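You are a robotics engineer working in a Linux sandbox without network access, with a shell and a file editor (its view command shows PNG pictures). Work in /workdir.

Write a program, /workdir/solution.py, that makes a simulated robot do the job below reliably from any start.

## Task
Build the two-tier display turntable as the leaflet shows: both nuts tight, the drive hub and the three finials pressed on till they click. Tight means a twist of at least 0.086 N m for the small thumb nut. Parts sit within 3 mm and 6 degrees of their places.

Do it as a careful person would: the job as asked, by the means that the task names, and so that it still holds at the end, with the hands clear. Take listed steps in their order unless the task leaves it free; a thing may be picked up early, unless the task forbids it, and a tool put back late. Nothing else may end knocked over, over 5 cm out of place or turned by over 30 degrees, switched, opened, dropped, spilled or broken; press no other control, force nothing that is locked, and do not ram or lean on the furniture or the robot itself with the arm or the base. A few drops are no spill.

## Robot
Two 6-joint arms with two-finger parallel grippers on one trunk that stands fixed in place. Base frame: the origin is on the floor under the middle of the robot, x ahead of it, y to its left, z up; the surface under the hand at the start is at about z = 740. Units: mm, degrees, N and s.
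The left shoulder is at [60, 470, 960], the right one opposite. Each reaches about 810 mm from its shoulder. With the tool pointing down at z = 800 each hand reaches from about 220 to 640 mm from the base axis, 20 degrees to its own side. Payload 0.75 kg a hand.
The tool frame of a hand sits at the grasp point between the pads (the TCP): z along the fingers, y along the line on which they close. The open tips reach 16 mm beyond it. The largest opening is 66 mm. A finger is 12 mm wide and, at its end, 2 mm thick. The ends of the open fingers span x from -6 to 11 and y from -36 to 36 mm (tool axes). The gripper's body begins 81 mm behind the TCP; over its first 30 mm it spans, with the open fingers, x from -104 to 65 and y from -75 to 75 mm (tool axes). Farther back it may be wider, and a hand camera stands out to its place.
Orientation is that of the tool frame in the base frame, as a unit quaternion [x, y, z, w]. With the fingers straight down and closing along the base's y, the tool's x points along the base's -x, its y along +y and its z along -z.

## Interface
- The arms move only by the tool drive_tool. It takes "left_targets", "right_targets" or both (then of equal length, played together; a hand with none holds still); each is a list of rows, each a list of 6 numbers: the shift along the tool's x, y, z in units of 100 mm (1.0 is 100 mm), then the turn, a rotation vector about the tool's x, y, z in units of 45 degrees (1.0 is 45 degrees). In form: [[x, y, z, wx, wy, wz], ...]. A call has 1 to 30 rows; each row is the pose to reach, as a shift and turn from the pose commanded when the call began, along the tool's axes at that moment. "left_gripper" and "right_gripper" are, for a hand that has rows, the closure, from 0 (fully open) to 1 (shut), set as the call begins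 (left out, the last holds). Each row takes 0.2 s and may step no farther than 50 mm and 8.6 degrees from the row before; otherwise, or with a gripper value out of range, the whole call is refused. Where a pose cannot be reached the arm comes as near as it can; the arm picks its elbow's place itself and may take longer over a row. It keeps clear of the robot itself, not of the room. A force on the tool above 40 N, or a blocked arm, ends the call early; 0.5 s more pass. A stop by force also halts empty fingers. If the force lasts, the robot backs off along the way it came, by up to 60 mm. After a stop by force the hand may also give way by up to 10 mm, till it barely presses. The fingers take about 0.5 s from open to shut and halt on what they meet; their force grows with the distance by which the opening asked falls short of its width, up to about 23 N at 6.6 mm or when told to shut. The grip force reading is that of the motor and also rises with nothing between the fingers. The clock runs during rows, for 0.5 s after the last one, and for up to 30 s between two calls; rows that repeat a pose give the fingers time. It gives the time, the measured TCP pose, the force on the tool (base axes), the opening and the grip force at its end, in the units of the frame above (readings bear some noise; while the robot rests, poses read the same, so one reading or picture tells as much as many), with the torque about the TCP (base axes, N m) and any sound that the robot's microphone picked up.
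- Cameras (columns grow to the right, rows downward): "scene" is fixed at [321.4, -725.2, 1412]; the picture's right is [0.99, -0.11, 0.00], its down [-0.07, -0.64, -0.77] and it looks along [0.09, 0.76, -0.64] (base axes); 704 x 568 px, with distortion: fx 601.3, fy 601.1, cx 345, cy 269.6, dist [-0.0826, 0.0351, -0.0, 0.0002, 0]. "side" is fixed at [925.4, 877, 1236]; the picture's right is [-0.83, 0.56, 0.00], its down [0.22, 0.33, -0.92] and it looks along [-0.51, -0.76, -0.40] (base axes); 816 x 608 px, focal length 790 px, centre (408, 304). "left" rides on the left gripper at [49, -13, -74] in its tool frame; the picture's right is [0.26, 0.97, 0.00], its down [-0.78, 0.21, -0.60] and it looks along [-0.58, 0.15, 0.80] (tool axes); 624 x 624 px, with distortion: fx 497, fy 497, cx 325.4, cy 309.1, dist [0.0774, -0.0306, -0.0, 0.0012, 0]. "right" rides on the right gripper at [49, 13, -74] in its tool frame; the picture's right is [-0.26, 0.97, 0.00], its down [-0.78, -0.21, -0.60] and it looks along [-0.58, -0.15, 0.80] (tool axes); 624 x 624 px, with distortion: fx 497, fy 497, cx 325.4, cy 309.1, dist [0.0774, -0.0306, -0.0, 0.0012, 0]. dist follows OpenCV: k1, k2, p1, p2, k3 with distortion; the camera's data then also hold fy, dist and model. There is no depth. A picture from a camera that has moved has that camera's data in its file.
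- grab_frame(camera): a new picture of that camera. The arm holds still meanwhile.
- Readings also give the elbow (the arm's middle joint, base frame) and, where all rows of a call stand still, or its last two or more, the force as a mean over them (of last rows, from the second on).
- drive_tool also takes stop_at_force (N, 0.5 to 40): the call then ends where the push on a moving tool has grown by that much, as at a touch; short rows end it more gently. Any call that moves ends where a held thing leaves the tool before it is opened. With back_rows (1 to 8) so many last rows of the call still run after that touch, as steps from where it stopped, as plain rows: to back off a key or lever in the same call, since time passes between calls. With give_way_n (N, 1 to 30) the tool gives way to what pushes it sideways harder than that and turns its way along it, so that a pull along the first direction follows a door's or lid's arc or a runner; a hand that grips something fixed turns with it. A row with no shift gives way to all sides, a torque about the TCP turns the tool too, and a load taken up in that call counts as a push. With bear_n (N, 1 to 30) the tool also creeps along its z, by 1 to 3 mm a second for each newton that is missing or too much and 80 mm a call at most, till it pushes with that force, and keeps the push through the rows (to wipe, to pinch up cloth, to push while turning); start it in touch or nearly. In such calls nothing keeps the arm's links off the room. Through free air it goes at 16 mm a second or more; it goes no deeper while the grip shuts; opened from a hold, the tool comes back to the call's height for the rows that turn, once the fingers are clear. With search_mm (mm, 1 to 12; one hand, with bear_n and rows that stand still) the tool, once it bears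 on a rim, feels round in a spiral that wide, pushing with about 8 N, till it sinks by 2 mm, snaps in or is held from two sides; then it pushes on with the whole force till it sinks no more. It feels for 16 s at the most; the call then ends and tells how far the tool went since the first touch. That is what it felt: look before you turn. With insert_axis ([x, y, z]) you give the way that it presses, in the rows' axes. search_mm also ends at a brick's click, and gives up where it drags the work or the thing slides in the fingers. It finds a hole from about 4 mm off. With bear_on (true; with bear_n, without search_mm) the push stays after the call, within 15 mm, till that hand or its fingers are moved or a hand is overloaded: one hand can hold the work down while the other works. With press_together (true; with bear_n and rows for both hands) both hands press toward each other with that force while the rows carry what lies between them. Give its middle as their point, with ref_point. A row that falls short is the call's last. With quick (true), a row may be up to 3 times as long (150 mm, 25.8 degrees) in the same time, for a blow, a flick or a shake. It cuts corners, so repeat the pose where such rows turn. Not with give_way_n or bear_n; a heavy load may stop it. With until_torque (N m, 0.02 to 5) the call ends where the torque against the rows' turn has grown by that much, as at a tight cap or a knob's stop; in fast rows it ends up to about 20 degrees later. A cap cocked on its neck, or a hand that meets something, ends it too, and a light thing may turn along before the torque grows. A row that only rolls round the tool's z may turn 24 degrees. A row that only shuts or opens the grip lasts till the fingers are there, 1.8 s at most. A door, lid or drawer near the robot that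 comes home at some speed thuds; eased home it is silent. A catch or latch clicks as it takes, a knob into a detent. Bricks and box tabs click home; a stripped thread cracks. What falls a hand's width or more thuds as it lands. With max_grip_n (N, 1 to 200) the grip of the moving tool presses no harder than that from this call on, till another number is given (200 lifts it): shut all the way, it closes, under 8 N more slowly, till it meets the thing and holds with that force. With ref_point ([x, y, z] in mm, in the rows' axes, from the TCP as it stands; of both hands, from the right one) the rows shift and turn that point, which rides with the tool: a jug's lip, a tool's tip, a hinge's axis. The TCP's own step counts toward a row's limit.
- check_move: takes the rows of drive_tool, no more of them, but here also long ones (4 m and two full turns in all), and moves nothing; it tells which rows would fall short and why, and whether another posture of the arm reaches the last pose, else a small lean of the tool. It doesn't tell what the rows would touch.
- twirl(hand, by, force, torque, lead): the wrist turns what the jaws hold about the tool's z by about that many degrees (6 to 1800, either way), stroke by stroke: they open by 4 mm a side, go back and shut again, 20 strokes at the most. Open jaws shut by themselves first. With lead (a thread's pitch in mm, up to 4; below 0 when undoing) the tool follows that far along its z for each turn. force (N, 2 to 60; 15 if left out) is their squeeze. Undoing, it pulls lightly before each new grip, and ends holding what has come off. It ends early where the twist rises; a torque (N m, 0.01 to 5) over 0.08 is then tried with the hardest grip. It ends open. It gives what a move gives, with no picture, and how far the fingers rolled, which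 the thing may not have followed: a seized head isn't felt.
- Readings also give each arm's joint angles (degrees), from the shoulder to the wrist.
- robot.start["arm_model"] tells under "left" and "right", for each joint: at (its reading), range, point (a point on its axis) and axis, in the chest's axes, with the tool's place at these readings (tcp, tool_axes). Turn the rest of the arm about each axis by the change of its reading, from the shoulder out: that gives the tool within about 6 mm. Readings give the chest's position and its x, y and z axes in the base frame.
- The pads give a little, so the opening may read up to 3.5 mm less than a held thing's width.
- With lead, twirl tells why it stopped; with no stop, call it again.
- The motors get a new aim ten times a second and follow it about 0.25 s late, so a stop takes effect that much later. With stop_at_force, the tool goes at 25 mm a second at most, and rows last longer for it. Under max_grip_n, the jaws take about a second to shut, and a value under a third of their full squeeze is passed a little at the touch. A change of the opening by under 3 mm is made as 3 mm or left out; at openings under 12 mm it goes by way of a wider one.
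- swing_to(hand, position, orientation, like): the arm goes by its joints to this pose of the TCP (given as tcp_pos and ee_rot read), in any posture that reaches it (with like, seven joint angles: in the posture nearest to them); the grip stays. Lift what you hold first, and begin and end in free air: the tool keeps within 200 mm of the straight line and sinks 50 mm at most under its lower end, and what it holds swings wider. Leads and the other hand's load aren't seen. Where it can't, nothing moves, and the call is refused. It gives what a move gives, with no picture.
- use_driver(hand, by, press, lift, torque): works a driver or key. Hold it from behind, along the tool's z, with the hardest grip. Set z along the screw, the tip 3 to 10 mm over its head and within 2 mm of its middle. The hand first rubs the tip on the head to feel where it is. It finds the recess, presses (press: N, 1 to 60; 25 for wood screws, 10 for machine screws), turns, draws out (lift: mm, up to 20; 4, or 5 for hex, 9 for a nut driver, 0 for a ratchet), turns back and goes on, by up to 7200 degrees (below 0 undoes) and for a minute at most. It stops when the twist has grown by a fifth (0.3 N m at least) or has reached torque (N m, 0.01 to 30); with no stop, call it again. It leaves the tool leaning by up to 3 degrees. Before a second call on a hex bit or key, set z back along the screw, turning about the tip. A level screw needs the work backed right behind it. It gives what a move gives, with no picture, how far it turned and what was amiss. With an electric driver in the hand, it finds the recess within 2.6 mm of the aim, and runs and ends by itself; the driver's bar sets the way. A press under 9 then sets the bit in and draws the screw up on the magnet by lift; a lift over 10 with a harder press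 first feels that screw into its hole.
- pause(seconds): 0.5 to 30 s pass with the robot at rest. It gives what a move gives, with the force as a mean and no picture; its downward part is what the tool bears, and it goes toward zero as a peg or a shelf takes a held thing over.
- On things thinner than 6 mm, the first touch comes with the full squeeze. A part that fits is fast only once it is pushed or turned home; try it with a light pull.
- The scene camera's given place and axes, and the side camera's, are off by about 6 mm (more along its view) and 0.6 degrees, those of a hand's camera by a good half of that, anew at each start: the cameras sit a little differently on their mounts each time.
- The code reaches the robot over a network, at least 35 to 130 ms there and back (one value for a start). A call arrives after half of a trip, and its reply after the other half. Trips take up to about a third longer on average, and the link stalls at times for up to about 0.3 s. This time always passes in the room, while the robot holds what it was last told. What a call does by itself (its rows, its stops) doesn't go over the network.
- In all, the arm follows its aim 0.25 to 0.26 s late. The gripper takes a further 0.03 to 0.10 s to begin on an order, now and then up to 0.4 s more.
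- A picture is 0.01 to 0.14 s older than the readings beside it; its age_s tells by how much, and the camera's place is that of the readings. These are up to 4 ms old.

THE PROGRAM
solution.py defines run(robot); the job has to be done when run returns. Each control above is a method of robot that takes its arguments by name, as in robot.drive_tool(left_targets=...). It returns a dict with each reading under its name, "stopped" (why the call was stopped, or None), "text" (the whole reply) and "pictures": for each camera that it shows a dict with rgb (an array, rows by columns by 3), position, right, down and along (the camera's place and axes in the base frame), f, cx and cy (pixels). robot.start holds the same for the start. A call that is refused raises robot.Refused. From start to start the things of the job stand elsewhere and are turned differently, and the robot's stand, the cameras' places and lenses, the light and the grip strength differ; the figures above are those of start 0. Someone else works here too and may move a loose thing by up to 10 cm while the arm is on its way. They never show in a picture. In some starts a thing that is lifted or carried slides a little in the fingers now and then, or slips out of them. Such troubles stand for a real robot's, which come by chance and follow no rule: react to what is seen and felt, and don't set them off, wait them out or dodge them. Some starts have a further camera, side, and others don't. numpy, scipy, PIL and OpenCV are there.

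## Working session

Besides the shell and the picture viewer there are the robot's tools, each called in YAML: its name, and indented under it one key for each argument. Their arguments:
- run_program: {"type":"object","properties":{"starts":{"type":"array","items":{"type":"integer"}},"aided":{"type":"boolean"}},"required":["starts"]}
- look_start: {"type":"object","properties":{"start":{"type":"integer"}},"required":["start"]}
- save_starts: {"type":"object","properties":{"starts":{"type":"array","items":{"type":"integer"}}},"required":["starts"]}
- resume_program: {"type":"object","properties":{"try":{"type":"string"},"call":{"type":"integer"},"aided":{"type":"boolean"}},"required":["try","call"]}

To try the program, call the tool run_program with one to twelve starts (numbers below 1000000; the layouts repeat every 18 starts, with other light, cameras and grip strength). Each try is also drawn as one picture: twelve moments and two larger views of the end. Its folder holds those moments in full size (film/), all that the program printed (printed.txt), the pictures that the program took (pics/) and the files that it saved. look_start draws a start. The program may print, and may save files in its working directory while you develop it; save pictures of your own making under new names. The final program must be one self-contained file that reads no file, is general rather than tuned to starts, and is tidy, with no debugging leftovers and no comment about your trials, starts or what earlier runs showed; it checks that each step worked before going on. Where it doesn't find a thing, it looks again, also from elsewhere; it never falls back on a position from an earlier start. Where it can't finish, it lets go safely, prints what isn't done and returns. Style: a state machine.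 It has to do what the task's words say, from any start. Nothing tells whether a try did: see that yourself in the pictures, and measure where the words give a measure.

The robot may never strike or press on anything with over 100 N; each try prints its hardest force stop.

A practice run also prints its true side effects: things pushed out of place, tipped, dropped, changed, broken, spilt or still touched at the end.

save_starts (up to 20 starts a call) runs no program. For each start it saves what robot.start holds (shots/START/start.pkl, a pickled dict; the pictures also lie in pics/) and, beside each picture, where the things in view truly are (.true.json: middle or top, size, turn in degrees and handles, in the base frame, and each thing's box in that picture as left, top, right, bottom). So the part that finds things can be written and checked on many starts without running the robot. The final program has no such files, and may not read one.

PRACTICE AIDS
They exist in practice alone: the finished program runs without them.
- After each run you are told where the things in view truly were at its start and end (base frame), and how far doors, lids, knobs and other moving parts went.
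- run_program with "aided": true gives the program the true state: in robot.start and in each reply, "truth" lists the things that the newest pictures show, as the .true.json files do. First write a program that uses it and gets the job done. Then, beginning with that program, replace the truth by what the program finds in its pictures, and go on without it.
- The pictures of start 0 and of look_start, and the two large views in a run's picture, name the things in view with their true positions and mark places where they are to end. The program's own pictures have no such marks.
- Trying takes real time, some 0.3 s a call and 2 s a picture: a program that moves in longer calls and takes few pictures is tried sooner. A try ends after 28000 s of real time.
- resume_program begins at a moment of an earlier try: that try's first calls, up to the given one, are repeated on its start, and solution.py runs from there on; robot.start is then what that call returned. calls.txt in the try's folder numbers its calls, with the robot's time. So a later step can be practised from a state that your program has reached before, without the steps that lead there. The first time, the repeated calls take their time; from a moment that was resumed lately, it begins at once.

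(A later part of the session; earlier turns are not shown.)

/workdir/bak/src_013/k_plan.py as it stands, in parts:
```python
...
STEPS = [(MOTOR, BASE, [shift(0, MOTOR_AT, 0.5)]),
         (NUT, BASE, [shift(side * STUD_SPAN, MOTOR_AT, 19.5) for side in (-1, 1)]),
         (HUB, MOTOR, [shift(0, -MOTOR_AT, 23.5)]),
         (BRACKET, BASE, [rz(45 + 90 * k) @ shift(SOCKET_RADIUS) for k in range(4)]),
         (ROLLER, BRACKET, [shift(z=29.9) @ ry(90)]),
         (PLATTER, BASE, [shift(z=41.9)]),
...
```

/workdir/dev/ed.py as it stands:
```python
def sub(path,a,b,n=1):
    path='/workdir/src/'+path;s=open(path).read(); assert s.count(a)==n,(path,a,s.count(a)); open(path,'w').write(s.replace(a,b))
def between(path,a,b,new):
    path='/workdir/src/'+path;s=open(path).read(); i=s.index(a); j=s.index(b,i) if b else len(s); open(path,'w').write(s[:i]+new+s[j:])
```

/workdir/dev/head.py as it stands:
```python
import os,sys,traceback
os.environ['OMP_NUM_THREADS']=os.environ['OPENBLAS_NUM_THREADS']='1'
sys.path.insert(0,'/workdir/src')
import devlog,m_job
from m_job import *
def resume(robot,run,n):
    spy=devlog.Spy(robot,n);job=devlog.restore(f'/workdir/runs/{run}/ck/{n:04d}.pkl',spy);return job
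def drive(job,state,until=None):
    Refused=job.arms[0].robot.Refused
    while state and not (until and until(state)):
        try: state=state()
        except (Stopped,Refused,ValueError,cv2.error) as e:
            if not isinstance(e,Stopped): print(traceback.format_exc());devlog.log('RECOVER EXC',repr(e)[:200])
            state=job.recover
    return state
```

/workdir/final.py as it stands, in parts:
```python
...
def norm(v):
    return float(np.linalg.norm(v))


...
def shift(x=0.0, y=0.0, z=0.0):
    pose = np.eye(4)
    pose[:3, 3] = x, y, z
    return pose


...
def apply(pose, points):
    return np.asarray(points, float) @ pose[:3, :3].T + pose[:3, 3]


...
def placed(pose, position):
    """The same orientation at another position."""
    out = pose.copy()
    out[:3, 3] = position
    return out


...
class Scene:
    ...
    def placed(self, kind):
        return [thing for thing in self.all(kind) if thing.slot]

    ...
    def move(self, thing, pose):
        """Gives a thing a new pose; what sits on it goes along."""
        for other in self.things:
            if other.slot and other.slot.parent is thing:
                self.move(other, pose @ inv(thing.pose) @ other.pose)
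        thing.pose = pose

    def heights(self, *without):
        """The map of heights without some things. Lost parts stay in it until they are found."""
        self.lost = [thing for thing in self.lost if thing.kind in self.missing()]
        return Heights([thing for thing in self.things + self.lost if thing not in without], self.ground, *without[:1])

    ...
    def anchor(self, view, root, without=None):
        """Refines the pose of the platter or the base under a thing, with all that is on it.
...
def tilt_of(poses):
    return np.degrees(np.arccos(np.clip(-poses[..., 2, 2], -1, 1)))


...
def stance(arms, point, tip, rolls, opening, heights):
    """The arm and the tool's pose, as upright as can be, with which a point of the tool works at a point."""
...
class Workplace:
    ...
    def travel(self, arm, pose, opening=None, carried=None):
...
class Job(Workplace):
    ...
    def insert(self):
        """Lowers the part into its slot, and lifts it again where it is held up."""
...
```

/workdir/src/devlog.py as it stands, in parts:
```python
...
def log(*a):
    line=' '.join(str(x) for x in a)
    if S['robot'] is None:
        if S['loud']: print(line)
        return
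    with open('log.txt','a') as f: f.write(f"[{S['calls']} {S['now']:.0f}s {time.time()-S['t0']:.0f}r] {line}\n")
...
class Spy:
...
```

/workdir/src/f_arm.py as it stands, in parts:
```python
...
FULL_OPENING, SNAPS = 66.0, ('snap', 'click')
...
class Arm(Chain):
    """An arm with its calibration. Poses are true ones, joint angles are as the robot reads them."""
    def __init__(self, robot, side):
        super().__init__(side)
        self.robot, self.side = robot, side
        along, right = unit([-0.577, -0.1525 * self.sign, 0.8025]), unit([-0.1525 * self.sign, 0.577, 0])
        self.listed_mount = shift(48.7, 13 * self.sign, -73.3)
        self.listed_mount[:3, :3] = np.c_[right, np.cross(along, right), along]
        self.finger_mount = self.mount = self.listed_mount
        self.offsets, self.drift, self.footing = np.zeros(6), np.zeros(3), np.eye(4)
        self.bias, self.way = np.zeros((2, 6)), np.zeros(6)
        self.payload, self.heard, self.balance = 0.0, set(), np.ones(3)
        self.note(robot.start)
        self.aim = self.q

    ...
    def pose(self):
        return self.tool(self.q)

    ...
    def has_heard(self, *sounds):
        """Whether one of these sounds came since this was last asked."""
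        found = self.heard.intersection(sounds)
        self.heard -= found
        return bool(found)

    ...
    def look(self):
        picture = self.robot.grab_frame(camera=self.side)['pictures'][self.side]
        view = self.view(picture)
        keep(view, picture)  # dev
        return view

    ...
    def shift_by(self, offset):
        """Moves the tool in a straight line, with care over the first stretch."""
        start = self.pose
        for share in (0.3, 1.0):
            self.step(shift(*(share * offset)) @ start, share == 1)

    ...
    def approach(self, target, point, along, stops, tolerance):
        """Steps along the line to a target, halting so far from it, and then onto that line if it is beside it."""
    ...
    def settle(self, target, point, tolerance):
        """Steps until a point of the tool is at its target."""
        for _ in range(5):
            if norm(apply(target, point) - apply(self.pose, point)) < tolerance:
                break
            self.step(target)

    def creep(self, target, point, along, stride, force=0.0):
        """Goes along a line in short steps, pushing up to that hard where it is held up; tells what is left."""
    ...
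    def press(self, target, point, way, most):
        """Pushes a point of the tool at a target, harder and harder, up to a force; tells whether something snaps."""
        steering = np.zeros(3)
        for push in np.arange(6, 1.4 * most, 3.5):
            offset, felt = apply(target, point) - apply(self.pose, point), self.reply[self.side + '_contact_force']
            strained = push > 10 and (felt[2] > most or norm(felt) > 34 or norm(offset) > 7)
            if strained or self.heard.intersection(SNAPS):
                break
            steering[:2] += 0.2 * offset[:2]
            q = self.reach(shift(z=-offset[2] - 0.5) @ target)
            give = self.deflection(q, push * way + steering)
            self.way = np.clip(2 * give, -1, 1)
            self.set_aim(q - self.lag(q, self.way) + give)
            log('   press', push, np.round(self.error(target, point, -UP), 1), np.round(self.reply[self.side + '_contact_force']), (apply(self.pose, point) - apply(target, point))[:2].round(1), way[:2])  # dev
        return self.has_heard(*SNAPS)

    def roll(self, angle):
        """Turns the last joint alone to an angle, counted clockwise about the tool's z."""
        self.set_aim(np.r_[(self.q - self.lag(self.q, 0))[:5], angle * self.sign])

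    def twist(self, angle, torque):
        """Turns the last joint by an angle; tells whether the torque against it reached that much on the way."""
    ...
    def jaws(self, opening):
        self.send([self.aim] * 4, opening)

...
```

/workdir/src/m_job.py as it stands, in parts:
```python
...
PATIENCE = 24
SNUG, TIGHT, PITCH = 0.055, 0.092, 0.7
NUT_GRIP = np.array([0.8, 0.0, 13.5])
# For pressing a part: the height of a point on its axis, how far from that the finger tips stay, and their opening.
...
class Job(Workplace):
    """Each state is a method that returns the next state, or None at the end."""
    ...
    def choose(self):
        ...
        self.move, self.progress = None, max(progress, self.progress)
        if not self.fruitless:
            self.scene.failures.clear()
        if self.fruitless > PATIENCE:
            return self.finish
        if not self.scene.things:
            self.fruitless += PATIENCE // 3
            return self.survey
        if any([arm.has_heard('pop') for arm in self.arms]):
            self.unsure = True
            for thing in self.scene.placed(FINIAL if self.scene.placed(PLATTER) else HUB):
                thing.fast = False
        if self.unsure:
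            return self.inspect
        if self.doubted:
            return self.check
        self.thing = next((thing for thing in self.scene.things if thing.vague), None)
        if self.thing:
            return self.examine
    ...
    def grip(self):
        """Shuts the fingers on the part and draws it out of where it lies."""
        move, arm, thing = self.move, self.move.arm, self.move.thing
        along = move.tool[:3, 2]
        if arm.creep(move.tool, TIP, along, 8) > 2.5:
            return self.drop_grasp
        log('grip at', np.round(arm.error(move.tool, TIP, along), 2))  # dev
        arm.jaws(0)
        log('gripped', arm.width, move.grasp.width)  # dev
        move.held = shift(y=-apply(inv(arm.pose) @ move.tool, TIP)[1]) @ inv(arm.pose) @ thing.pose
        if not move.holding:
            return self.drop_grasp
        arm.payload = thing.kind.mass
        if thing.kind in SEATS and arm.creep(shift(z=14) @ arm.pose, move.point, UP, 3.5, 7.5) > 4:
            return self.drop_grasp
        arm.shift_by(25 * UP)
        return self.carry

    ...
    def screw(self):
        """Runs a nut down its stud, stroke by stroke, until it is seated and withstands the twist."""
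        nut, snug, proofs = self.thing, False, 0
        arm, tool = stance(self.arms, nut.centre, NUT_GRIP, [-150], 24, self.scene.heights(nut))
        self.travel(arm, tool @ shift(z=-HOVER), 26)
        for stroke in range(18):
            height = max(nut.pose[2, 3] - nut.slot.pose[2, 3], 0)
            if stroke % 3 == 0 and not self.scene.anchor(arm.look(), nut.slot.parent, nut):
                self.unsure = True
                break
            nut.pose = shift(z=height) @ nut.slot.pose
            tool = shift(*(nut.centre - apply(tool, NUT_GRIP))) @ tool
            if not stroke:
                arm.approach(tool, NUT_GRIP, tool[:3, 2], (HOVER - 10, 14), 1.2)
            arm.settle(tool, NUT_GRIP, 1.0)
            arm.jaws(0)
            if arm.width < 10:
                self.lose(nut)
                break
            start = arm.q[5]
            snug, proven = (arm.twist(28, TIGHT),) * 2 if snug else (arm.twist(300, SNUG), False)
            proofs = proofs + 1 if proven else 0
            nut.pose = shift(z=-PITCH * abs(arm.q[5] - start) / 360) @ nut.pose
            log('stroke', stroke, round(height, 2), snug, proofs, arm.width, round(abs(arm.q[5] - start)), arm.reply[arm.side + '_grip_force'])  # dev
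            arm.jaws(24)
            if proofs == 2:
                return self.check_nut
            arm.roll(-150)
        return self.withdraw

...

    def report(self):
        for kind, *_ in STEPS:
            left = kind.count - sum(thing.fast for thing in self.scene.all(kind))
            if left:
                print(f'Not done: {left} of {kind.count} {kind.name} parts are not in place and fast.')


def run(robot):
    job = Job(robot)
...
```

```bash
cd /workdir && cat > solution.py <<'EOF'
import sys;sys.path.insert(0,'/workdir/dev')
from head import *
def run(robot):
    job=resume(robot,'037_start21',395)
    for k,nut in enumerate(job.scene.placed(NUT)):
        arm, tool = stance(job.arms, nut.centre, NUT_GRIP, [-150], 24, job.scene.heights(nut))
        def yaw():
            r=robot.grab_frame(camera=arm.side)
            n=[t for t in r.get('truth',[]) if 'nut' in t['name']]
            return min(n,key=lambda t:norm(t['centre']-nut.centre))['yaw'] if n else None
        job.travel(arm, tool @ shift(z=-HOVER), 26)
        job.scene.anchor(arm.look(), nut.slot.parent, nut)
        nut.pose=nut.slot.pose
        tool = shift(*(nut.centre - apply(tool, NUT_GRIP))) @ tool
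        arm.approach(tool, NUT_GRIP, tool[:3, 2], (HOVER - 10, 14), 1.2)
        print(arm.side,'yaw',yaw())
        arm.settle(tool, NUT_GRIP, 1.0)
        arm.jaws(0)
        print('gripped',yaw())
        for T in ([0.092,0.092,0.11,0.11,0.13,0.13,0.15,0.15,0.18,0.18,0.22,0.26,0.3,0.4] if k==0 else [0.05,0.06,0.07,0.08,0.086,0.086,0.086,0.086,0.086,0.086,0.086,0.086,0.12,0.12,0.12]):
            q=arm.q[5]
            hit=arm.twist(28,T)
            print(T,hit,round(abs(arm.q[5]-q),1),yaw(),arm.width,arm.heard)
            if abs(arm.q[5])>120 and arm.q[5]*arm.sign>0:
                arm.jaws(24);arm.roll(-150);arm.settle(tool, NUT_GRIP, 1.0);arm.jaws(0);print('regrip',yaw())
        arm.jaws(24)
        arm.shift_by(-arm.pose[:3, 2] * HOVER)
        print('released',yaw())
EOF
```

```text
(no output)
```

resume_program:
  try: "037_start21"
  call: 395
  aided: true

```text
start 21: the program ran to its end; ended at 884 s after 138 calls; force stops 0; side effects: none; picture: runs/040_start21/film.png
truly, at the start (base frame, mm): green gear motor middle [644.0, 144.0, 767.0], turned 69.0 degrees; roller bracket middle [316.0, 148.0, 766.0], turned -68.0 degrees; orange roller middle [365.0, -15.0, 762.0], turned -178.0 degrees; roller bracket middle [297.0, 478.0, 766.0], turned 58.0 degrees; orange roller middle [365.0, -73.0, 762.0], turned -178.0 degrees; roller bracket middle [410.0, 597.0, 749.0], turned 5.0 degrees; orange roller middle [365.0, -131.0, 762.0], turned -178.0 degrees; roller bracket middle [395.0, 306.0, 766.0], turned 173.0 degrees; orange roller middle [365.0, -189.0, 762.0], turned -178.0 degrees; black platter middle [564.0, 464.0, 768.0], turned 142.0 degrees; pillar middle [505.0, -10.0, 788.0], turned -90.0 degrees;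 pillar middle [505.0, -60.0, 788.0], turned -90.0 degrees; pillar middle [505.0, -110.0, 788.0], turned -90.0 degrees; white upper tier middle [595.0, -170.0, 771.0], turned -90.0 degrees; small thumb nut middle [463.0, -31.0, 755.0], turned -156.0 degrees; small thumb nut middle [360.0, 151.0, 755.0], turned 19.0 degrees
truly, at the end (base frame, mm): green gear motor middle [490.0, 115.0, 779.0], turned -90.0 degrees; roller bracket middle [316.0, 148.0, 766.0], turned -68.0 degrees; orange roller middle [365.0, -15.0, 762.0], turned 108.0 degrees; roller bracket middle [297.0, 478.0, 766.0], turned 58.0 degrees; orange roller middle [365.0, -73.0, 762.0], turned 108.0 degrees; roller bracket middle [410.0, 597.0, 749.0], turned 5.0 degrees; orange roller middle [365.0, -131.0, 762.0], turned 108.0 degrees; roller bracket middle [395.0, 306.0, 766.0], turned 173.0 degrees; orange roller middle [365.0, -189.0, 762.0], turned 108.0 degrees; black platter middle [564.0, 464.0, 768.0], turned 142.0 degrees; pillar middle [505.0, -10.0, 788.0], turned -90.0 degrees; pillar middle [505.0, -60.0, 788.0], turned -90.0 degrees; pillar middle [505.0, -110.0, 788.0], turned -90.0 degrees; white upper tier middle [595.0, -170.0, 771.0], turned -90.0 degrees; small thumb nut middle [518.0, 126.0, 787.0], turned -133.0 degrees; small thumb nut middle [461.0, 127.0, 787.0], turned 48.0 degrees
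left yaw 69.0
gripped 69.0
0.092 True 3.3 70.0 13.7 set()
0.092 True 2.3 68.0 13.7 set()
0.11 True 2.9 65.0 13.7 set()
0.11 True 3.1 61.0 13.7 set()
0.13 True 9.4 56.0 13.7 set()
0.13 True 4.9 53.0 14.1 set()
0.15 False 27.4 52.0 14.1 set()
0.15 True 8.4 52.0 13.7 set()
0.18 False 27.4 51.0 14.1 set()
0.18 True 11.4 50.0 14.1 set()
0.22 False 27.5 50.0 14.1 set()
0.26 False 27.3 49.0 14.1 set()
0.3 False 27.0 48.0 14.1 set()
0.4 False 26.7 48.0 13.7 set()
released 48.0
left yaw -131.0
gripped -131.0
0.05 True 0.5 -131.0 14.1 set()
0.06 True 0.7 -132.0 14.1 set()
0.07 True 0.4 -132.0 14.1 set()
0.08 True 0.8 -133.0 14.1 set()
0.086 True 0.9 -133.0 14.1 set()
0.086 True 1.4 -133.0 14.1 set()
0.086 True 1.2 -133.0 14.1 set()
0.086 True 1.5 -133.0 14.1 set()
0.086 True 1.5 -133.0 14.1 set()
0.086 True 1.3 -133.0 14.4 set()
0.086 True 1.4 -133.0 14.4 set()
0.086 True 17.5 -133.0 14.1 set()
0.12 True 2.9 -133.0 14.1 set()
0.12 True 1.1 -133.0 14.1 set()
0.12 True 0.9 -133.0 14.1 set()
released -133.0
```

```bash
cd /workdir && export OMP_NUM_THREADS=1 && for d in runs/03[0-7]_*; do echo -n "$(basename $d) $(grep stroke $d/log.txt | tail -1 | awk '{print $NF}') [$(grep stroke $d/log.txt | grep True | awk '{printf "%s/%s ", $8,$10}')]; "; done; echo
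python - <<'EOF'
import sys;sys.path.insert(0,'dev')
from ed import *
sub('m_job.py',"SNUG, TIGHT, PITCH = 0.055, 0.092, 0.7\nNUT_GRIP = np.array([0.8, 0.0, 13.5])",
"# Torques in N m: where a nut meets its seat, what it is tightened to unless the pads slip, and what it must withstand.\nSNUG, FIRM, TIGHT = 0.055, 0.145, 0.092\nNUT_GRIP, PITCH = np.array([0.8, 0.0, 13.5]), 0.7")
sub('m_job.py',"""            snug, proven = (arm.twist(28, TIGHT),) * 2 if snug else (arm.twist(300, SNUG), False)
            proofs = proofs + 1 if proven else 0
            nut.pose = shift(z=-PITCH * abs(arm.q[5] - start) / 360) @ nut.pose
""","""            if snug:
                proofs = proofs + 1 if any([arm.twist(28, torque) for torque in (FIRM, FIRM, TIGHT)]) else 0
            else:
                snug = arm.twist(300, SNUG)
            nut.pose = shift(z=-PITCH * abs(arm.q[5] - start) / 360) @ nut.pose
""")
sub('m_job.py',"if arm.creep(move.tool, TIP, along, 8) > 2.5:","if all(arm.creep(move.tool, TIP, along, 8) > 2.5 for _ in range(2)):")
sub('m_job.py',"""        if any([arm.has_heard('pop') for arm in self.arms]):
""","""        if any([arm.has_heard('pop') for arm in self.arms]):
            print('A pressed part has popped loose, and is pressed again.')
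""")
between('m_job.py',"    def report(self):","\n\ndef run",'''    def report(self):
        left = {kind: kind.count - sum(thing.fast for thing in self.scene.all(kind)) for kind, *_ in STEPS}
        for kind in filter(left.get, left):
            print(f'Not done: {left[kind]} of {kind.count} {kind.name} parts are not in place and fast.')
        if not any(left.values()):
            clicks = sum(arm.clicks for arm in self.arms)
            print(f'Done: all parts are in place, both nuts withstood {TIGHT} N m, and {clicks} presses clicked.')
''')
sub('f_arm.py',"self.payload, self.heard, self.balance = 0.0, set(), np.ones(3)","self.payload, self.heard, self.clicks, self.balance = 0.0, set(), 0, np.ones(3)")
sub('f_arm.py',"        return self.has_heard(*SNAPS)\n","        clicked = self.has_heard(*SNAPS)\n        self.clicks += clicked\n        return clicked\n")
EOF
cat > dev/nutrun.py <<'EOF'
import sys;sys.path.insert(0,'/workdir/dev')
from head import *
def run(robot):
    job=Job(devlog.Spy(robot))
    old=Arm.twist
    def yaw(arm):
        r=arm.robot.grab_frame(camera=arm.side)
        n=[t for t in r.get('truth',[]) if 'nut' in t['name']]
        return min(n,key=lambda t:norm(t['centre']-job.thing.centre))['yaw'] if n else None
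    n=[0]
    def twist(arm,angle,torque):
        q=arm.q[5];hit=old(arm,angle,torque)
        if hit or angle<100: devlog.log('TW',torque,hit,round(abs(arm.q[5]-q)),yaw(arm),round(tilt_of(arm.pose)))
        if torque==TIGHT:
            n[0]+=1
            if n[0]%2==0:
                for _ in range(3): twist(arm,28,0.5)
        return hit
    Arm.twist=twist
    drive(job,job.survey,lambda s:sum(t.fast for t in job.scene.things if t.kind is NUT)==2)
EOF
cp dev/nutrun.py solution.py
```

```text
030_start2 27.1 [0/106 1/4 2/6 0/67 0/3 1/7 2/7 ]; 030_start4 31.0 [0/69 1/2 2/3 0/58 0/11 1/15 2/15 ]; 030_start7 31.1 [0/127 0/2 0/27 0/3 0/1 1/9 0/1 1/1 2/2 0/82 1/11 2/11 ]; 030_start8 28.0 [0/78 1/8 2/2 0/76 1/18 2/22 ]; 031_start0 23.2 [0/72 1/10 2/10 ]; 031_start10 32.7 [0/26 1/9 2/2 ]; 031_start11 32.6 [0/159 1/13 2/14 0/151 1/2 2/2 ]; 031_start3 32.6 [0/84 1/11 2/10 0/54 1/26 2/1 ]; 031_start6  []; 031_start9  []; 032_start12  []; 032_start13  []; 032_start14  []; 032_start15  []; 032_start16  []; 032_start17  []; 033_start12  []; 034_start0 23.4 [0/33 1/8 2/8 0/122 1/14 2/15 ]; 034_start10 32.6 [0/109 1/2 2/4 ]; 034_start13 24.8 [0/73 0/2 1/2 2/3 0/54 1/10 2/6 ]; 034_start17 25.4 [0/110 1/5 2/5 ]; 034_start5 30.1 [0/96 1/5 2/2 0/72 1/1 2/2 ]; 034_start9 31.0 [0/79 1/5 2/6 0/110 1/4 2/4 ]; 035_start5  []; 036_start19 28.6 [0/91 1/20 2/23 0/87 1/13 2/12 ]; 036_start23 33.6 [0/88 1/16 2/23 0/69 1/9 2/6 ]; 036_start28 32.8 [0/3 0/185 0/174 1/2 2/1 0/167 1/2 2/5 ]; 036_start33 32.3 [0/75 1/7 2/3 0/54 1/15 2/12 ]; 036_start34 33.4 [0/102 1/1 2/1 0/84 1/9 2/6 ]; 036_start35 26.1 [0/87 1/18 2/19 0/83 1/12 2/12 ]; 037_start20 32.8 [0/106 1/4 2/5 0/121 1/14 2/16 ]; 037_start21 33.2 [0/63 1/15 2/4 0/71 1/3 2/2 ]; 037_start22 26.0 [0/76 1/4 2/3 0/62 1/14 2/10 ]; 037_start24 33.5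 [0/108 1/2 2/2 0/68 1/17 2/12 ]; 037_start46 33.5 [0/47 1/10 2/8 0/3 0/158 1/10 2/7 ]; 037_start53 26.9 [0/104 1/1 2/8 0/86 1/3 2/1 ]; grep: runs/033_start12/log.txt: No such file or directory
grep: runs/033_start12/log.txt: No such file or directory
```

run_program:
  starts: [0,13,34,7]
  aided: true

```text
start 0: the program ran to its end; ended at 931 s after 523 calls; force stops 0; side effects: none; picture: runs/041_start0/film.png
truly, at the start (base frame, mm): green gear motor middle [626.0, -85.0, 767.0], turned -101.0 degrees; roller bracket middle [300.0, 208.0, 766.0], turned 138.0 degrees; orange roller middle [365.0, -65.0, 762.0], turned -179.0 degrees; roller bracket middle [361.0, 23.0, 766.0], turned 29.0 degrees; orange roller middle [365.0, -123.0, 762.0], turned -179.0 degrees; roller bracket middle [311.0, 502.0, 766.0], turned 119.0 degrees; orange roller middle [365.0, -181.0, 762.0], turned -179.0 degrees; roller bracket middle [342.0, 236.0, 766.0], turned 29.0 degrees; orange roller middle [365.0, -239.0, 762.0], turned -179.0 degrees; black platter middle [523.0, 445.0, 766.0], turned -32.0 degrees; pillar middle [505.0, -60.0, 788.0], turned -90.0 degrees; pillar middle [505.0, -110.0, 788.0], turned -90.0 degrees; pillar middle [505.0, -160.0, 788.0], turned -90.0 degrees; white upper tier middle [595.0, -220.0, 771.0], turned -90.0 degrees; small thumb nut middle [287.0, 130.0, 755.0], turned 142.0 degrees; small thumb nut middle [587.0, -357.0, 747.0], turned 173.0 degrees
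truly, at the end (base frame, mm): green gear motor middle [490.0, 66.0, 779.0], turned -90.0 degrees; roller bracket middle [300.0, 208.0, 766.0], turned 138.0 degrees; orange roller middle [365.0, -65.0, 762.0], turned 101.0 degrees; roller bracket middle [361.0, 23.0, 766.0], turned 29.0 degrees; orange roller middle [365.0, -123.0, 762.0], turned 101.0 degrees; roller bracket middle [311.0, 502.0, 766.0], turned 119.0 degrees; orange roller middle [365.0, -181.0, 762.0], turned 101.0 degrees; roller bracket middle [342.0, 236.0, 766.0], turned 29.0 degrees; orange roller middle [365.0, -239.0, 762.0], turned 101.0 degrees; black platter middle [523.0, 445.0, 766.0], turned -32.0 degrees; pillar middle [505.0, -60.0, 788.0], turned -90.0 degrees; pillar middle [505.0, -110.0, 788.0], turned -90.0 degrees; pillar middle [505.0, -160.0, 788.0], turned -90.0 degrees; white upper tier middle [595.0, -220.0, 771.0], turned -90.0 degrees; small thumb nut middle [518.0, 77.0, 787.0], turned -16.0 degrees; small thumb nut middle [461.0, 77.0, 787.0], turned -12.0 degrees

start 13: the program ran to its end; ended at 891 s after 575 calls; force stops 0; side effects: none; picture: runs/041_start13/film.png
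truly, at the start (base frame, mm): green gear motor middle [612.0, 81.0, 767.0], turned -90.0 degrees; roller bracket middle [377.0, 301.0, 766.0], turned -170.0 degrees; orange roller middle [415.0, 85.0, 762.0], turned 175.0 degrees; roller bracket middle [648.0, 400.0, 766.0], turned -172.0 degrees; orange roller middle [415.0, 27.0, 762.0], turned 175.0 degrees; roller bracket middle [377.0, 237.0, 766.0], turned -121.0 degrees; orange roller middle [415.0, -31.0, 762.0], turned 175.0 degrees; roller bracket middle [369.0, 379.0, 766.0], turned -21.0 degrees; orange roller middle [415.0, -89.0, 762.0], turned 175.0 degrees; black platter middle [573.0, 604.0, 766.0], turned 127.0 degrees; pillar middle [555.0, 90.0, 788.0], turned -90.0 degrees; pillar middle [555.0, 40.0, 788.0], turned -90.0 degrees; pillar middle [555.0, -10.0, 788.0], turned -90.0 degrees; white upper tier middle [645.0, -70.0, 771.0], turned -90.0 degrees; small thumb nut middle [699.0, 301.0, 755.0], turned 156.0 degrees; small thumb nut middle [558.0, -187.0, 755.0], turned 54.0 degrees
truly, at the end (base frame, mm): green gear motor middle [540.0, 215.0, 779.0], turned -91.0 degrees; roller bracket middle [377.0, 301.0, 766.0], turned -170.0 degrees; orange roller middle [415.0, 85.0, 762.0], turned 93.0 degrees; roller bracket middle [648.0, 400.0, 766.0], turned -172.0 degrees; orange roller middle [415.0, 27.0, 762.0], turned 93.0 degrees; roller bracket middle [377.0, 237.0, 766.0], turned -121.0 degrees; orange roller middle [415.0, -31.0, 762.0], turned 93.0 degrees; roller bracket middle [369.0, 379.0, 766.0], turned -21.0 degrees; orange roller middle [415.0, -89.0, 762.0], turned 93.0 degrees; black platter middle [573.0, 604.0, 766.0], turned 127.0 degrees; pillar middle [478.0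, 404.0, 757.0], turned -60.0 degrees; pillar middle [555.0, 40.0, 788.0], turned -90.0 degrees; pillar middle [555.0, -10.0, 788.0], turned -90.0 degrees; white upper tier middle [645.0, -70.0, 771.0], turned -90.0 degrees; small thumb nut middle [511.0, 226.0, 787.0], turned 141.0 degrees; small thumb nut middle [569.0, 226.0, 787.0], turned 91.0 degrees

start 34: the program ran to its end; ended at 908 s after 562 calls; force stops 0; side effects: none; picture: runs/041_start34/film.png
truly, at the start (base frame, mm): green gear motor middle [523.0, -259.0, 762.0], turned -82.0 degrees; roller bracket middle [344.0, 513.0, 766.0], turned 169.0 degrees; orange roller middle [365.0, 35.0, 762.0], turned 175.0 degrees; roller bracket middle [429.0, 335.0, 766.0], turned -178.0 degrees; orange roller middle [365.0, -23.0, 762.0], turned 175.0 degrees; roller bracket middle [473.0, 318.0, 766.0], turned 49.0 degrees; orange roller middle [365.0, -81.0, 762.0], turned 175.0 degrees; roller bracket middle [320.0, 334.0, 766.0], turned 101.0 degrees; orange roller middle [365.0, -139.0, 762.0], turned 175.0 degrees; black platter middle [528.0, 524.0, 767.0], turned -111.0 degrees; pillar middle [505.0, 40.0, 788.0], turned -90.0 degrees; pillar middle [505.0, -10.0, 788.0], turned -90.0 degrees; pillar middle [505.0, -60.0, 788.0], turned -90.0 degrees; white upper tier middle [595.0, -120.0, 771.0], turned -90.0 degrees; small thumb nut middle [328.0, 233.0, 755.0], turned -22.0 degrees; small thumb nut middle [475.0, 57.0, 755.0], turned -83.0 degrees
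truly, at the end (base frame, mm): green gear motor middle [490.0, 165.0, 779.0], turned -91.0 degrees; roller bracket middle [344.0, 513.0, 766.0], turned 169.0 degrees; orange roller middle [365.0, 35.0, 762.0], turned 92.0 degrees; roller bracket middle [429.0, 335.0, 766.0], turned -178.0 degrees; orange roller middle [365.0, -23.0, 762.0], turned 92.0 degrees; roller bracket middle [473.0, 318.0, 766.0], turned 49.0 degrees; orange roller middle [365.0, -81.0, 762.0], turned 92.0 degrees; roller bracket middle [320.0, 334.0, 766.0], turned 101.0 degrees; orange roller middle [365.0, -139.0, 762.0], turned 92.0 degrees; black platter middle [528.0, 524.0, 767.0], turned -111.0 degrees; pillar middle [505.0, 40.0, 788.0], turned -90.0 degrees; pillar middle [505.0, -10.0, 788.0], turned -90.0 degrees; pillar middle [505.0, -60.0, 788.0], turned -90.0 degrees; white upper tier middle [595.0, -120.0, 771.0], turned -90.0 degrees; small thumb nut middle [519.0, 176.0, 787.0], turned -22.0 degrees; small thumb nut middle [461.0, 177.0, 787.0], turned -49.0 degrees

start 7: the program ran to its end; ended at 727 s after 427 calls; force stops 0; side effects: none; picture: runs/041_start7/film.png
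truly, at the start (base frame, mm): green gear motor middle [639.0, 219.0, 767.0], turned -77.0 degrees; roller bracket middle [313.0, 508.0, 766.0], turned -49.0 degrees; orange roller middle [365.0, 35.0, 762.0], turned -173.0 degrees; roller bracket middle [455.0, 351.0, 766.0], turned 131.0 degrees; orange roller middle [365.0, -23.0, 762.0], turned -173.0 degrees; roller bracket middle [296.0, 290.0, 766.0], turned 72.0 degrees; orange roller middle [365.0, -81.0, 762.0], turned -173.0 degrees; roller bracket middle [578.0, 333.0, 766.0], turned -92.0 degrees; orange roller middle [365.0, -139.0, 762.0], turned -173.0 degrees; black platter middle [551.0, 515.0, 768.0], turned -157.0 degrees; pillar middle [505.0, 40.0, 788.0], turned -90.0 degrees; pillar middle [505.0, -10.0, 788.0], turned -90.0 degrees; pillar middle [505.0, -60.0, 788.0], turned -90.0 degrees; white upper tier middle [595.0, -120.0, 771.0], turned -90.0 degrees; small thumb nut middle [310.0, 15.0, 755.0], turned -73.0 degrees; small thumb nut middle [434.0, 39.0, 755.0], turned 31.0 degrees
truly, at the end (base frame, mm): green gear motor middle [489.0, 165.0, 779.0], turned -90.0 degrees; roller bracket middle [313.0, 508.0, 766.0], turned -49.0 degrees; orange roller middle [365.0, 35.0, 762.0], turned 97.0 degrees; roller bracket middle [455.0, 351.0, 766.0], turned 131.0 degrees; orange roller middle [365.0, -23.0, 762.0], turned 97.0 degrees; roller bracket middle [296.0, 290.0, 766.0], turned 72.0 degrees; orange roller middle [365.0, -81.0, 762.0], turned 97.0 degrees; roller bracket middle [578.0, 333.0, 766.0], turned -92.0 degrees; orange roller middle [365.0, -139.0, 762.0], turned 97.0 degrees; black platter middle [551.0, 515.0, 768.0], turned -157.0 degrees; pillar middle [505.0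, 40.0, 788.0], turned -90.0 degrees; pillar middle [505.0, -10.0, 788.0], turned -90.0 degrees; pillar middle [505.0, -60.0, 788.0], turned -90.0 degrees; white upper tier middle [595.0, -120.0, 771.0], turned -90.0 degrees; small thumb nut middle [518.0, 177.0, 787.0], turned -69.0 degrees; small thumb nut middle [460.0, 177.0, 787.0], turned 9.0 degrees
```

```bash
cd /workdir && cat runs/034_start10/solution.py | tail -12; for d in runs/041_*; do echo "== $d"; grep -E "TW|heard" $d/log.txt | cut -d' ' -f5- | tr '\n' ';'; echo; done
```

```text
import sys;sys.path.insert(0,'/workdir/dev')
from head import *
def run(robot):
    job=Job(devlog.Spy(robot))
    drive(job,job.survey)
== runs/041_start0
0.055 True 23 11.0 10;0.145 True 11 1.0 10;0.145 False 27 -1.0 10;0.092 True 2 -1.0 9;0.145 True 10 -4.0 10;0.145 False 28 -6.0 10;0.092 True 5 -5.0 10;0.5 False 27 -6.0 10;0.5 False 28 -7.0 9;0.055 True 7 -6.0 9;0.145 False 27 -9.0 10;0.145 False 27 -10.0 10;0.092 True 1 -10.0 10;0.145 True 14 -10.0 9;0.145 False 27 -11.0 9;0.092 True 10 -11.0 9;0.5 False 27 -11.0 10;0.5 False 27 -12.0 10;0.5 False 27 -12.0 10;0.055 True 80 -7.0 0;0.145 True 10 -8.0 0;0.145 True 3 -10.0 0;0.092 True 2 -10.0 0;0.145 True 12 -10.0 0;0.145 False 28 -11.0 0;0.092 True 5 -11.0 0;0.5 False 27 -12.0 1;0.5 False 27 -12.0 1;0.5 False 27 -12.0 1;
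== runs/041_start13
0.055 True 86 148.0 0;0.145 True 14 147.0 0;0.145 True 10 146.0 0;0.092 True 4 146.0 0;0.145 True 14 143.0 1;0.145 False 27 142.0 1;0.055 True 14 144.0 0;0.145 True 19 143.0 0;0.145 True 1 143.0 0;0.092 True 3 143.0 0;0.5 False 27 142.0 0;0.5 False 28 142.0 0;0.5 False 27 141.0 0;0.145 True 21 141.0 0;0.145 False 27 140.0 0;0.092 False 28 140.0 1;0.055 True 85 110.0 1;0.145 True 25 102.0 0;0.145 True 8 96.0 0;0.092 True 2 94.0 0;0.5 False 27 94.0 0;0.5 False 27 93.0 1;0.5 False 27 93.0 1;0.145 False 27 92.0 0;0.145 True 12 91.0 0;0.092 True 2 91.0 0;
== runs/041_start34
0.055 True 88 -12.0 0;0.145 False 27 -21.0 0;0.145 True 5 -25.0 0;0.092 True 2 -26.0 0;0.145 True 3 -30.0 0;0.145 False 28 -33.0 0;0.092 True 9 -33.0 0;0.5 False 27 -37.0 1;0.055 True 6 -38.0 0;0.145 True 13 -40.0 0;0.145 True 2 -43.0 0;0.092 True 1 -43.0 0;0.145 True 17 -44.0 0;0.145 True 2 -45.0 0;0.092 True 2 -46.0 0;0.5 False 27 -46.0 1;0.055 True 16 -46.0 0;0.145 True 18 -47.0 1;0.145 True 3 -47.0 1;0.092 True 2 -47.0 1;0.145 True 18 -47.0 0;0.145 True 3 -47.0 0;0.092 True 1 -47.0 0;0.5 False 27 -48.0 0;0.5 False 26 -49.0 1;0.5 False 27 -50.0 1;0.055 True 91 -9.0 0;0.145 True 22 -13.0 0;0.145 True 3 -16.0 0;0.092 True 3 -18.0 0;0.145 True 1 -18.0 0;0.145 True 1 -19.0 0;0.092 True 1 -19.0 0;0.5 False 27 -19.0 0;0.5 False 27 -21.0 0;0.5 False 27 -22.0 1;
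== runs/041_start7
0.055 True 130 17.0 0;0.145 False 27 15.0 0;0.145 True 8 13.0 0;0.092 True 2 12.0 0;0.145 True 7 12.0 0;0.145 True 27 11.0 0;0.092 True 3 10.0 0;0.5 False 28 9.0 0;0.5 False 27 9.0 1;0.5 False 27 8.0 1;0.055 True 104 -58.0 1;0.145 True 9 -66.0 0;0.145 False 27 -66.0 0;0.092 True 6 -66.0 0;0.145 True 8 -66.0 0;0.145 False 28 -67.0 0;0.092 True 6 -67.0 0;0.5 False 27 -68.0 0;0.5 False 27 -68.0 0;0.5 False 27 -69.0 1;
```

```bash
cd /workdir && export OMP_NUM_THREADS=1 && for s in 10 17; do tail -3 runs/034_start$s/printed.txt; grep -E "stroke|plan nut" runs/034_start$s/log.txt | cut -c1-60 | tr '\n' ';'; echo; wc -l runs/034_start$s/calls.txt; done
python - <<'EOF'
import sys;sys.path.insert(0,'dev')
from ed import *
sub('m_job.py',"for torque in (FIRM, FIRM, TIGHT)])","for torque in (FIRM, FIRM, FIRM, TIGHT)])")
EOF
grep -n "FIRM" src/m_job.py | awk '{print length($0)}'; df -h /workdir | tail -1
```

```text
Not done: 3 of 3 pillar parts are not in place and fast.
Not done: 1 of 1 tier parts are not in place and fast.
Not done: 3 of 3 finial parts are not in place and fast.
[132 253s 389r] plan nut [369. -13. 758.] right to [463. -25;[183 314s 452r] stroke 0 4.92 False 0 14.0 300 33.7;[190 335s 473r] stroke 1 4.34 False 0 14.3 300 33.0;[199 358s 498r] stroke 2 3.76 False 0 14.0 300 32.9;[208 378s 519r] stroke 3 3.18 False 0 14.0 299 32.6;[220 403s 547r] stroke 4 2.59 False 0 14.0 299 33.2;[233 430s 574r] stroke 5 2.01 False 0 14.0 299 32.7;[246 454s 598r] stroke 6 1.43 False 0 14.0 299 32.2;[254 470s 616r] stroke 7 0.85 True 0 14.0 109 32.7;[261 479s 626r] stroke 8 0.64 True 1 14.0 2 33.2;[268 486s 636r] stroke 9 0.63 True 2 14.0 4 32.6;[273 490s 641r] plan nut [613. -60. 758.] right to [520. -26;[362 567s 751r] plan nut [614. -60. 760.] right to [520.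 -25;[391 635s 814r] plan nut [616. -59. 757.] right to [520. -25;[400 652s 826r] plan nut [616. -58. 756.] right to [520. -25;[476 792s 936r] plan nut [614. -60. 759.] right to [520. -25;
565 runs/034_start10/calls.txt
Not done: 3 of 3 pillar parts are not in place and fast.
Not done: 1 of 1 tier parts are not in place and fast.
Not done: 3 of 3 finial parts are not in place and fast.
[157 311s 448r] plan nut [317. -34. 756.] left to [520. 277.;[197 367s 500r] stroke 0 6.53 False 0 14.3 300 24.6;[203 388s 522r] stroke 1 5.95 False 0 13.8 299 25.1;[208 406s 541r] stroke 2 5.36 False 0 14.0 299 25.1;[215 427s 563r] stroke 3 4.78 False 0 14.3 300 23.9;[221 444s 583r] stroke 4 4.2 False 0 14.0 300 25.0;[227 463s 605r] stroke 5 3.62 False 0 13.8 299 25.1;[234 483s 628r] stroke 6 3.03 False 0 14.3 300 24.9;[240 496s 641r] stroke 7 2.45 True 0 13.8 110 24.7;[247 505s 650r] stroke 8 2.24 True 1 13.8 5 25.1;[262 519s 664r] stroke 9 2.23 True 2 13.8 5 25.4;[268 525s 671r] plan nut [ 621. -110.  755.] right to [315. ;[279 552s 690r] plan nut [ 622. -109.  755.] right to [315. ;[287 571s 703r] plan nut [ 621. -110.  755.] right to [315. ;[295 589s 718r] plan nut [ 621. -110.  756.] right to [315. ;[303 608s 732r] plan nut [ 622. -109.  754.] right to [315. ;[312 627s 746r] plan nut [ 622. -110.  754.] right to [315. ;[321 646s 761r] plan nut [ 621. -110.  755.] right to [315. ;[330 666s 776r] plan nut [ 622. -109.  754.] right to [315. ;[338 685s 789r] plan nut [ 621. -110.  756.] right to [315. ;[346 704s 804r] plan nut [ 622. -110.  754.] right to [315. ;[354 722s 818r] plan nut [ 622. -109.  754.] right to [315. ;[363 742s 834r] plan nut [ 622. -110.  755.] right to [315. ;[371 761s 847r] plan nut [ 621. -110.  755.] right to [315. ;
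379 runs/034_start17/calls.txt
41
118
/dev/vda        252G   15G   68G  18% /
```

```bash
cd /workdir && rm -rf bak/src_042 && cp -r src bak/src_042 && cp dev/full.py solution.py && rm -rf runs/02[6-9]_* runs/030_*
```

```text
(no output)
```

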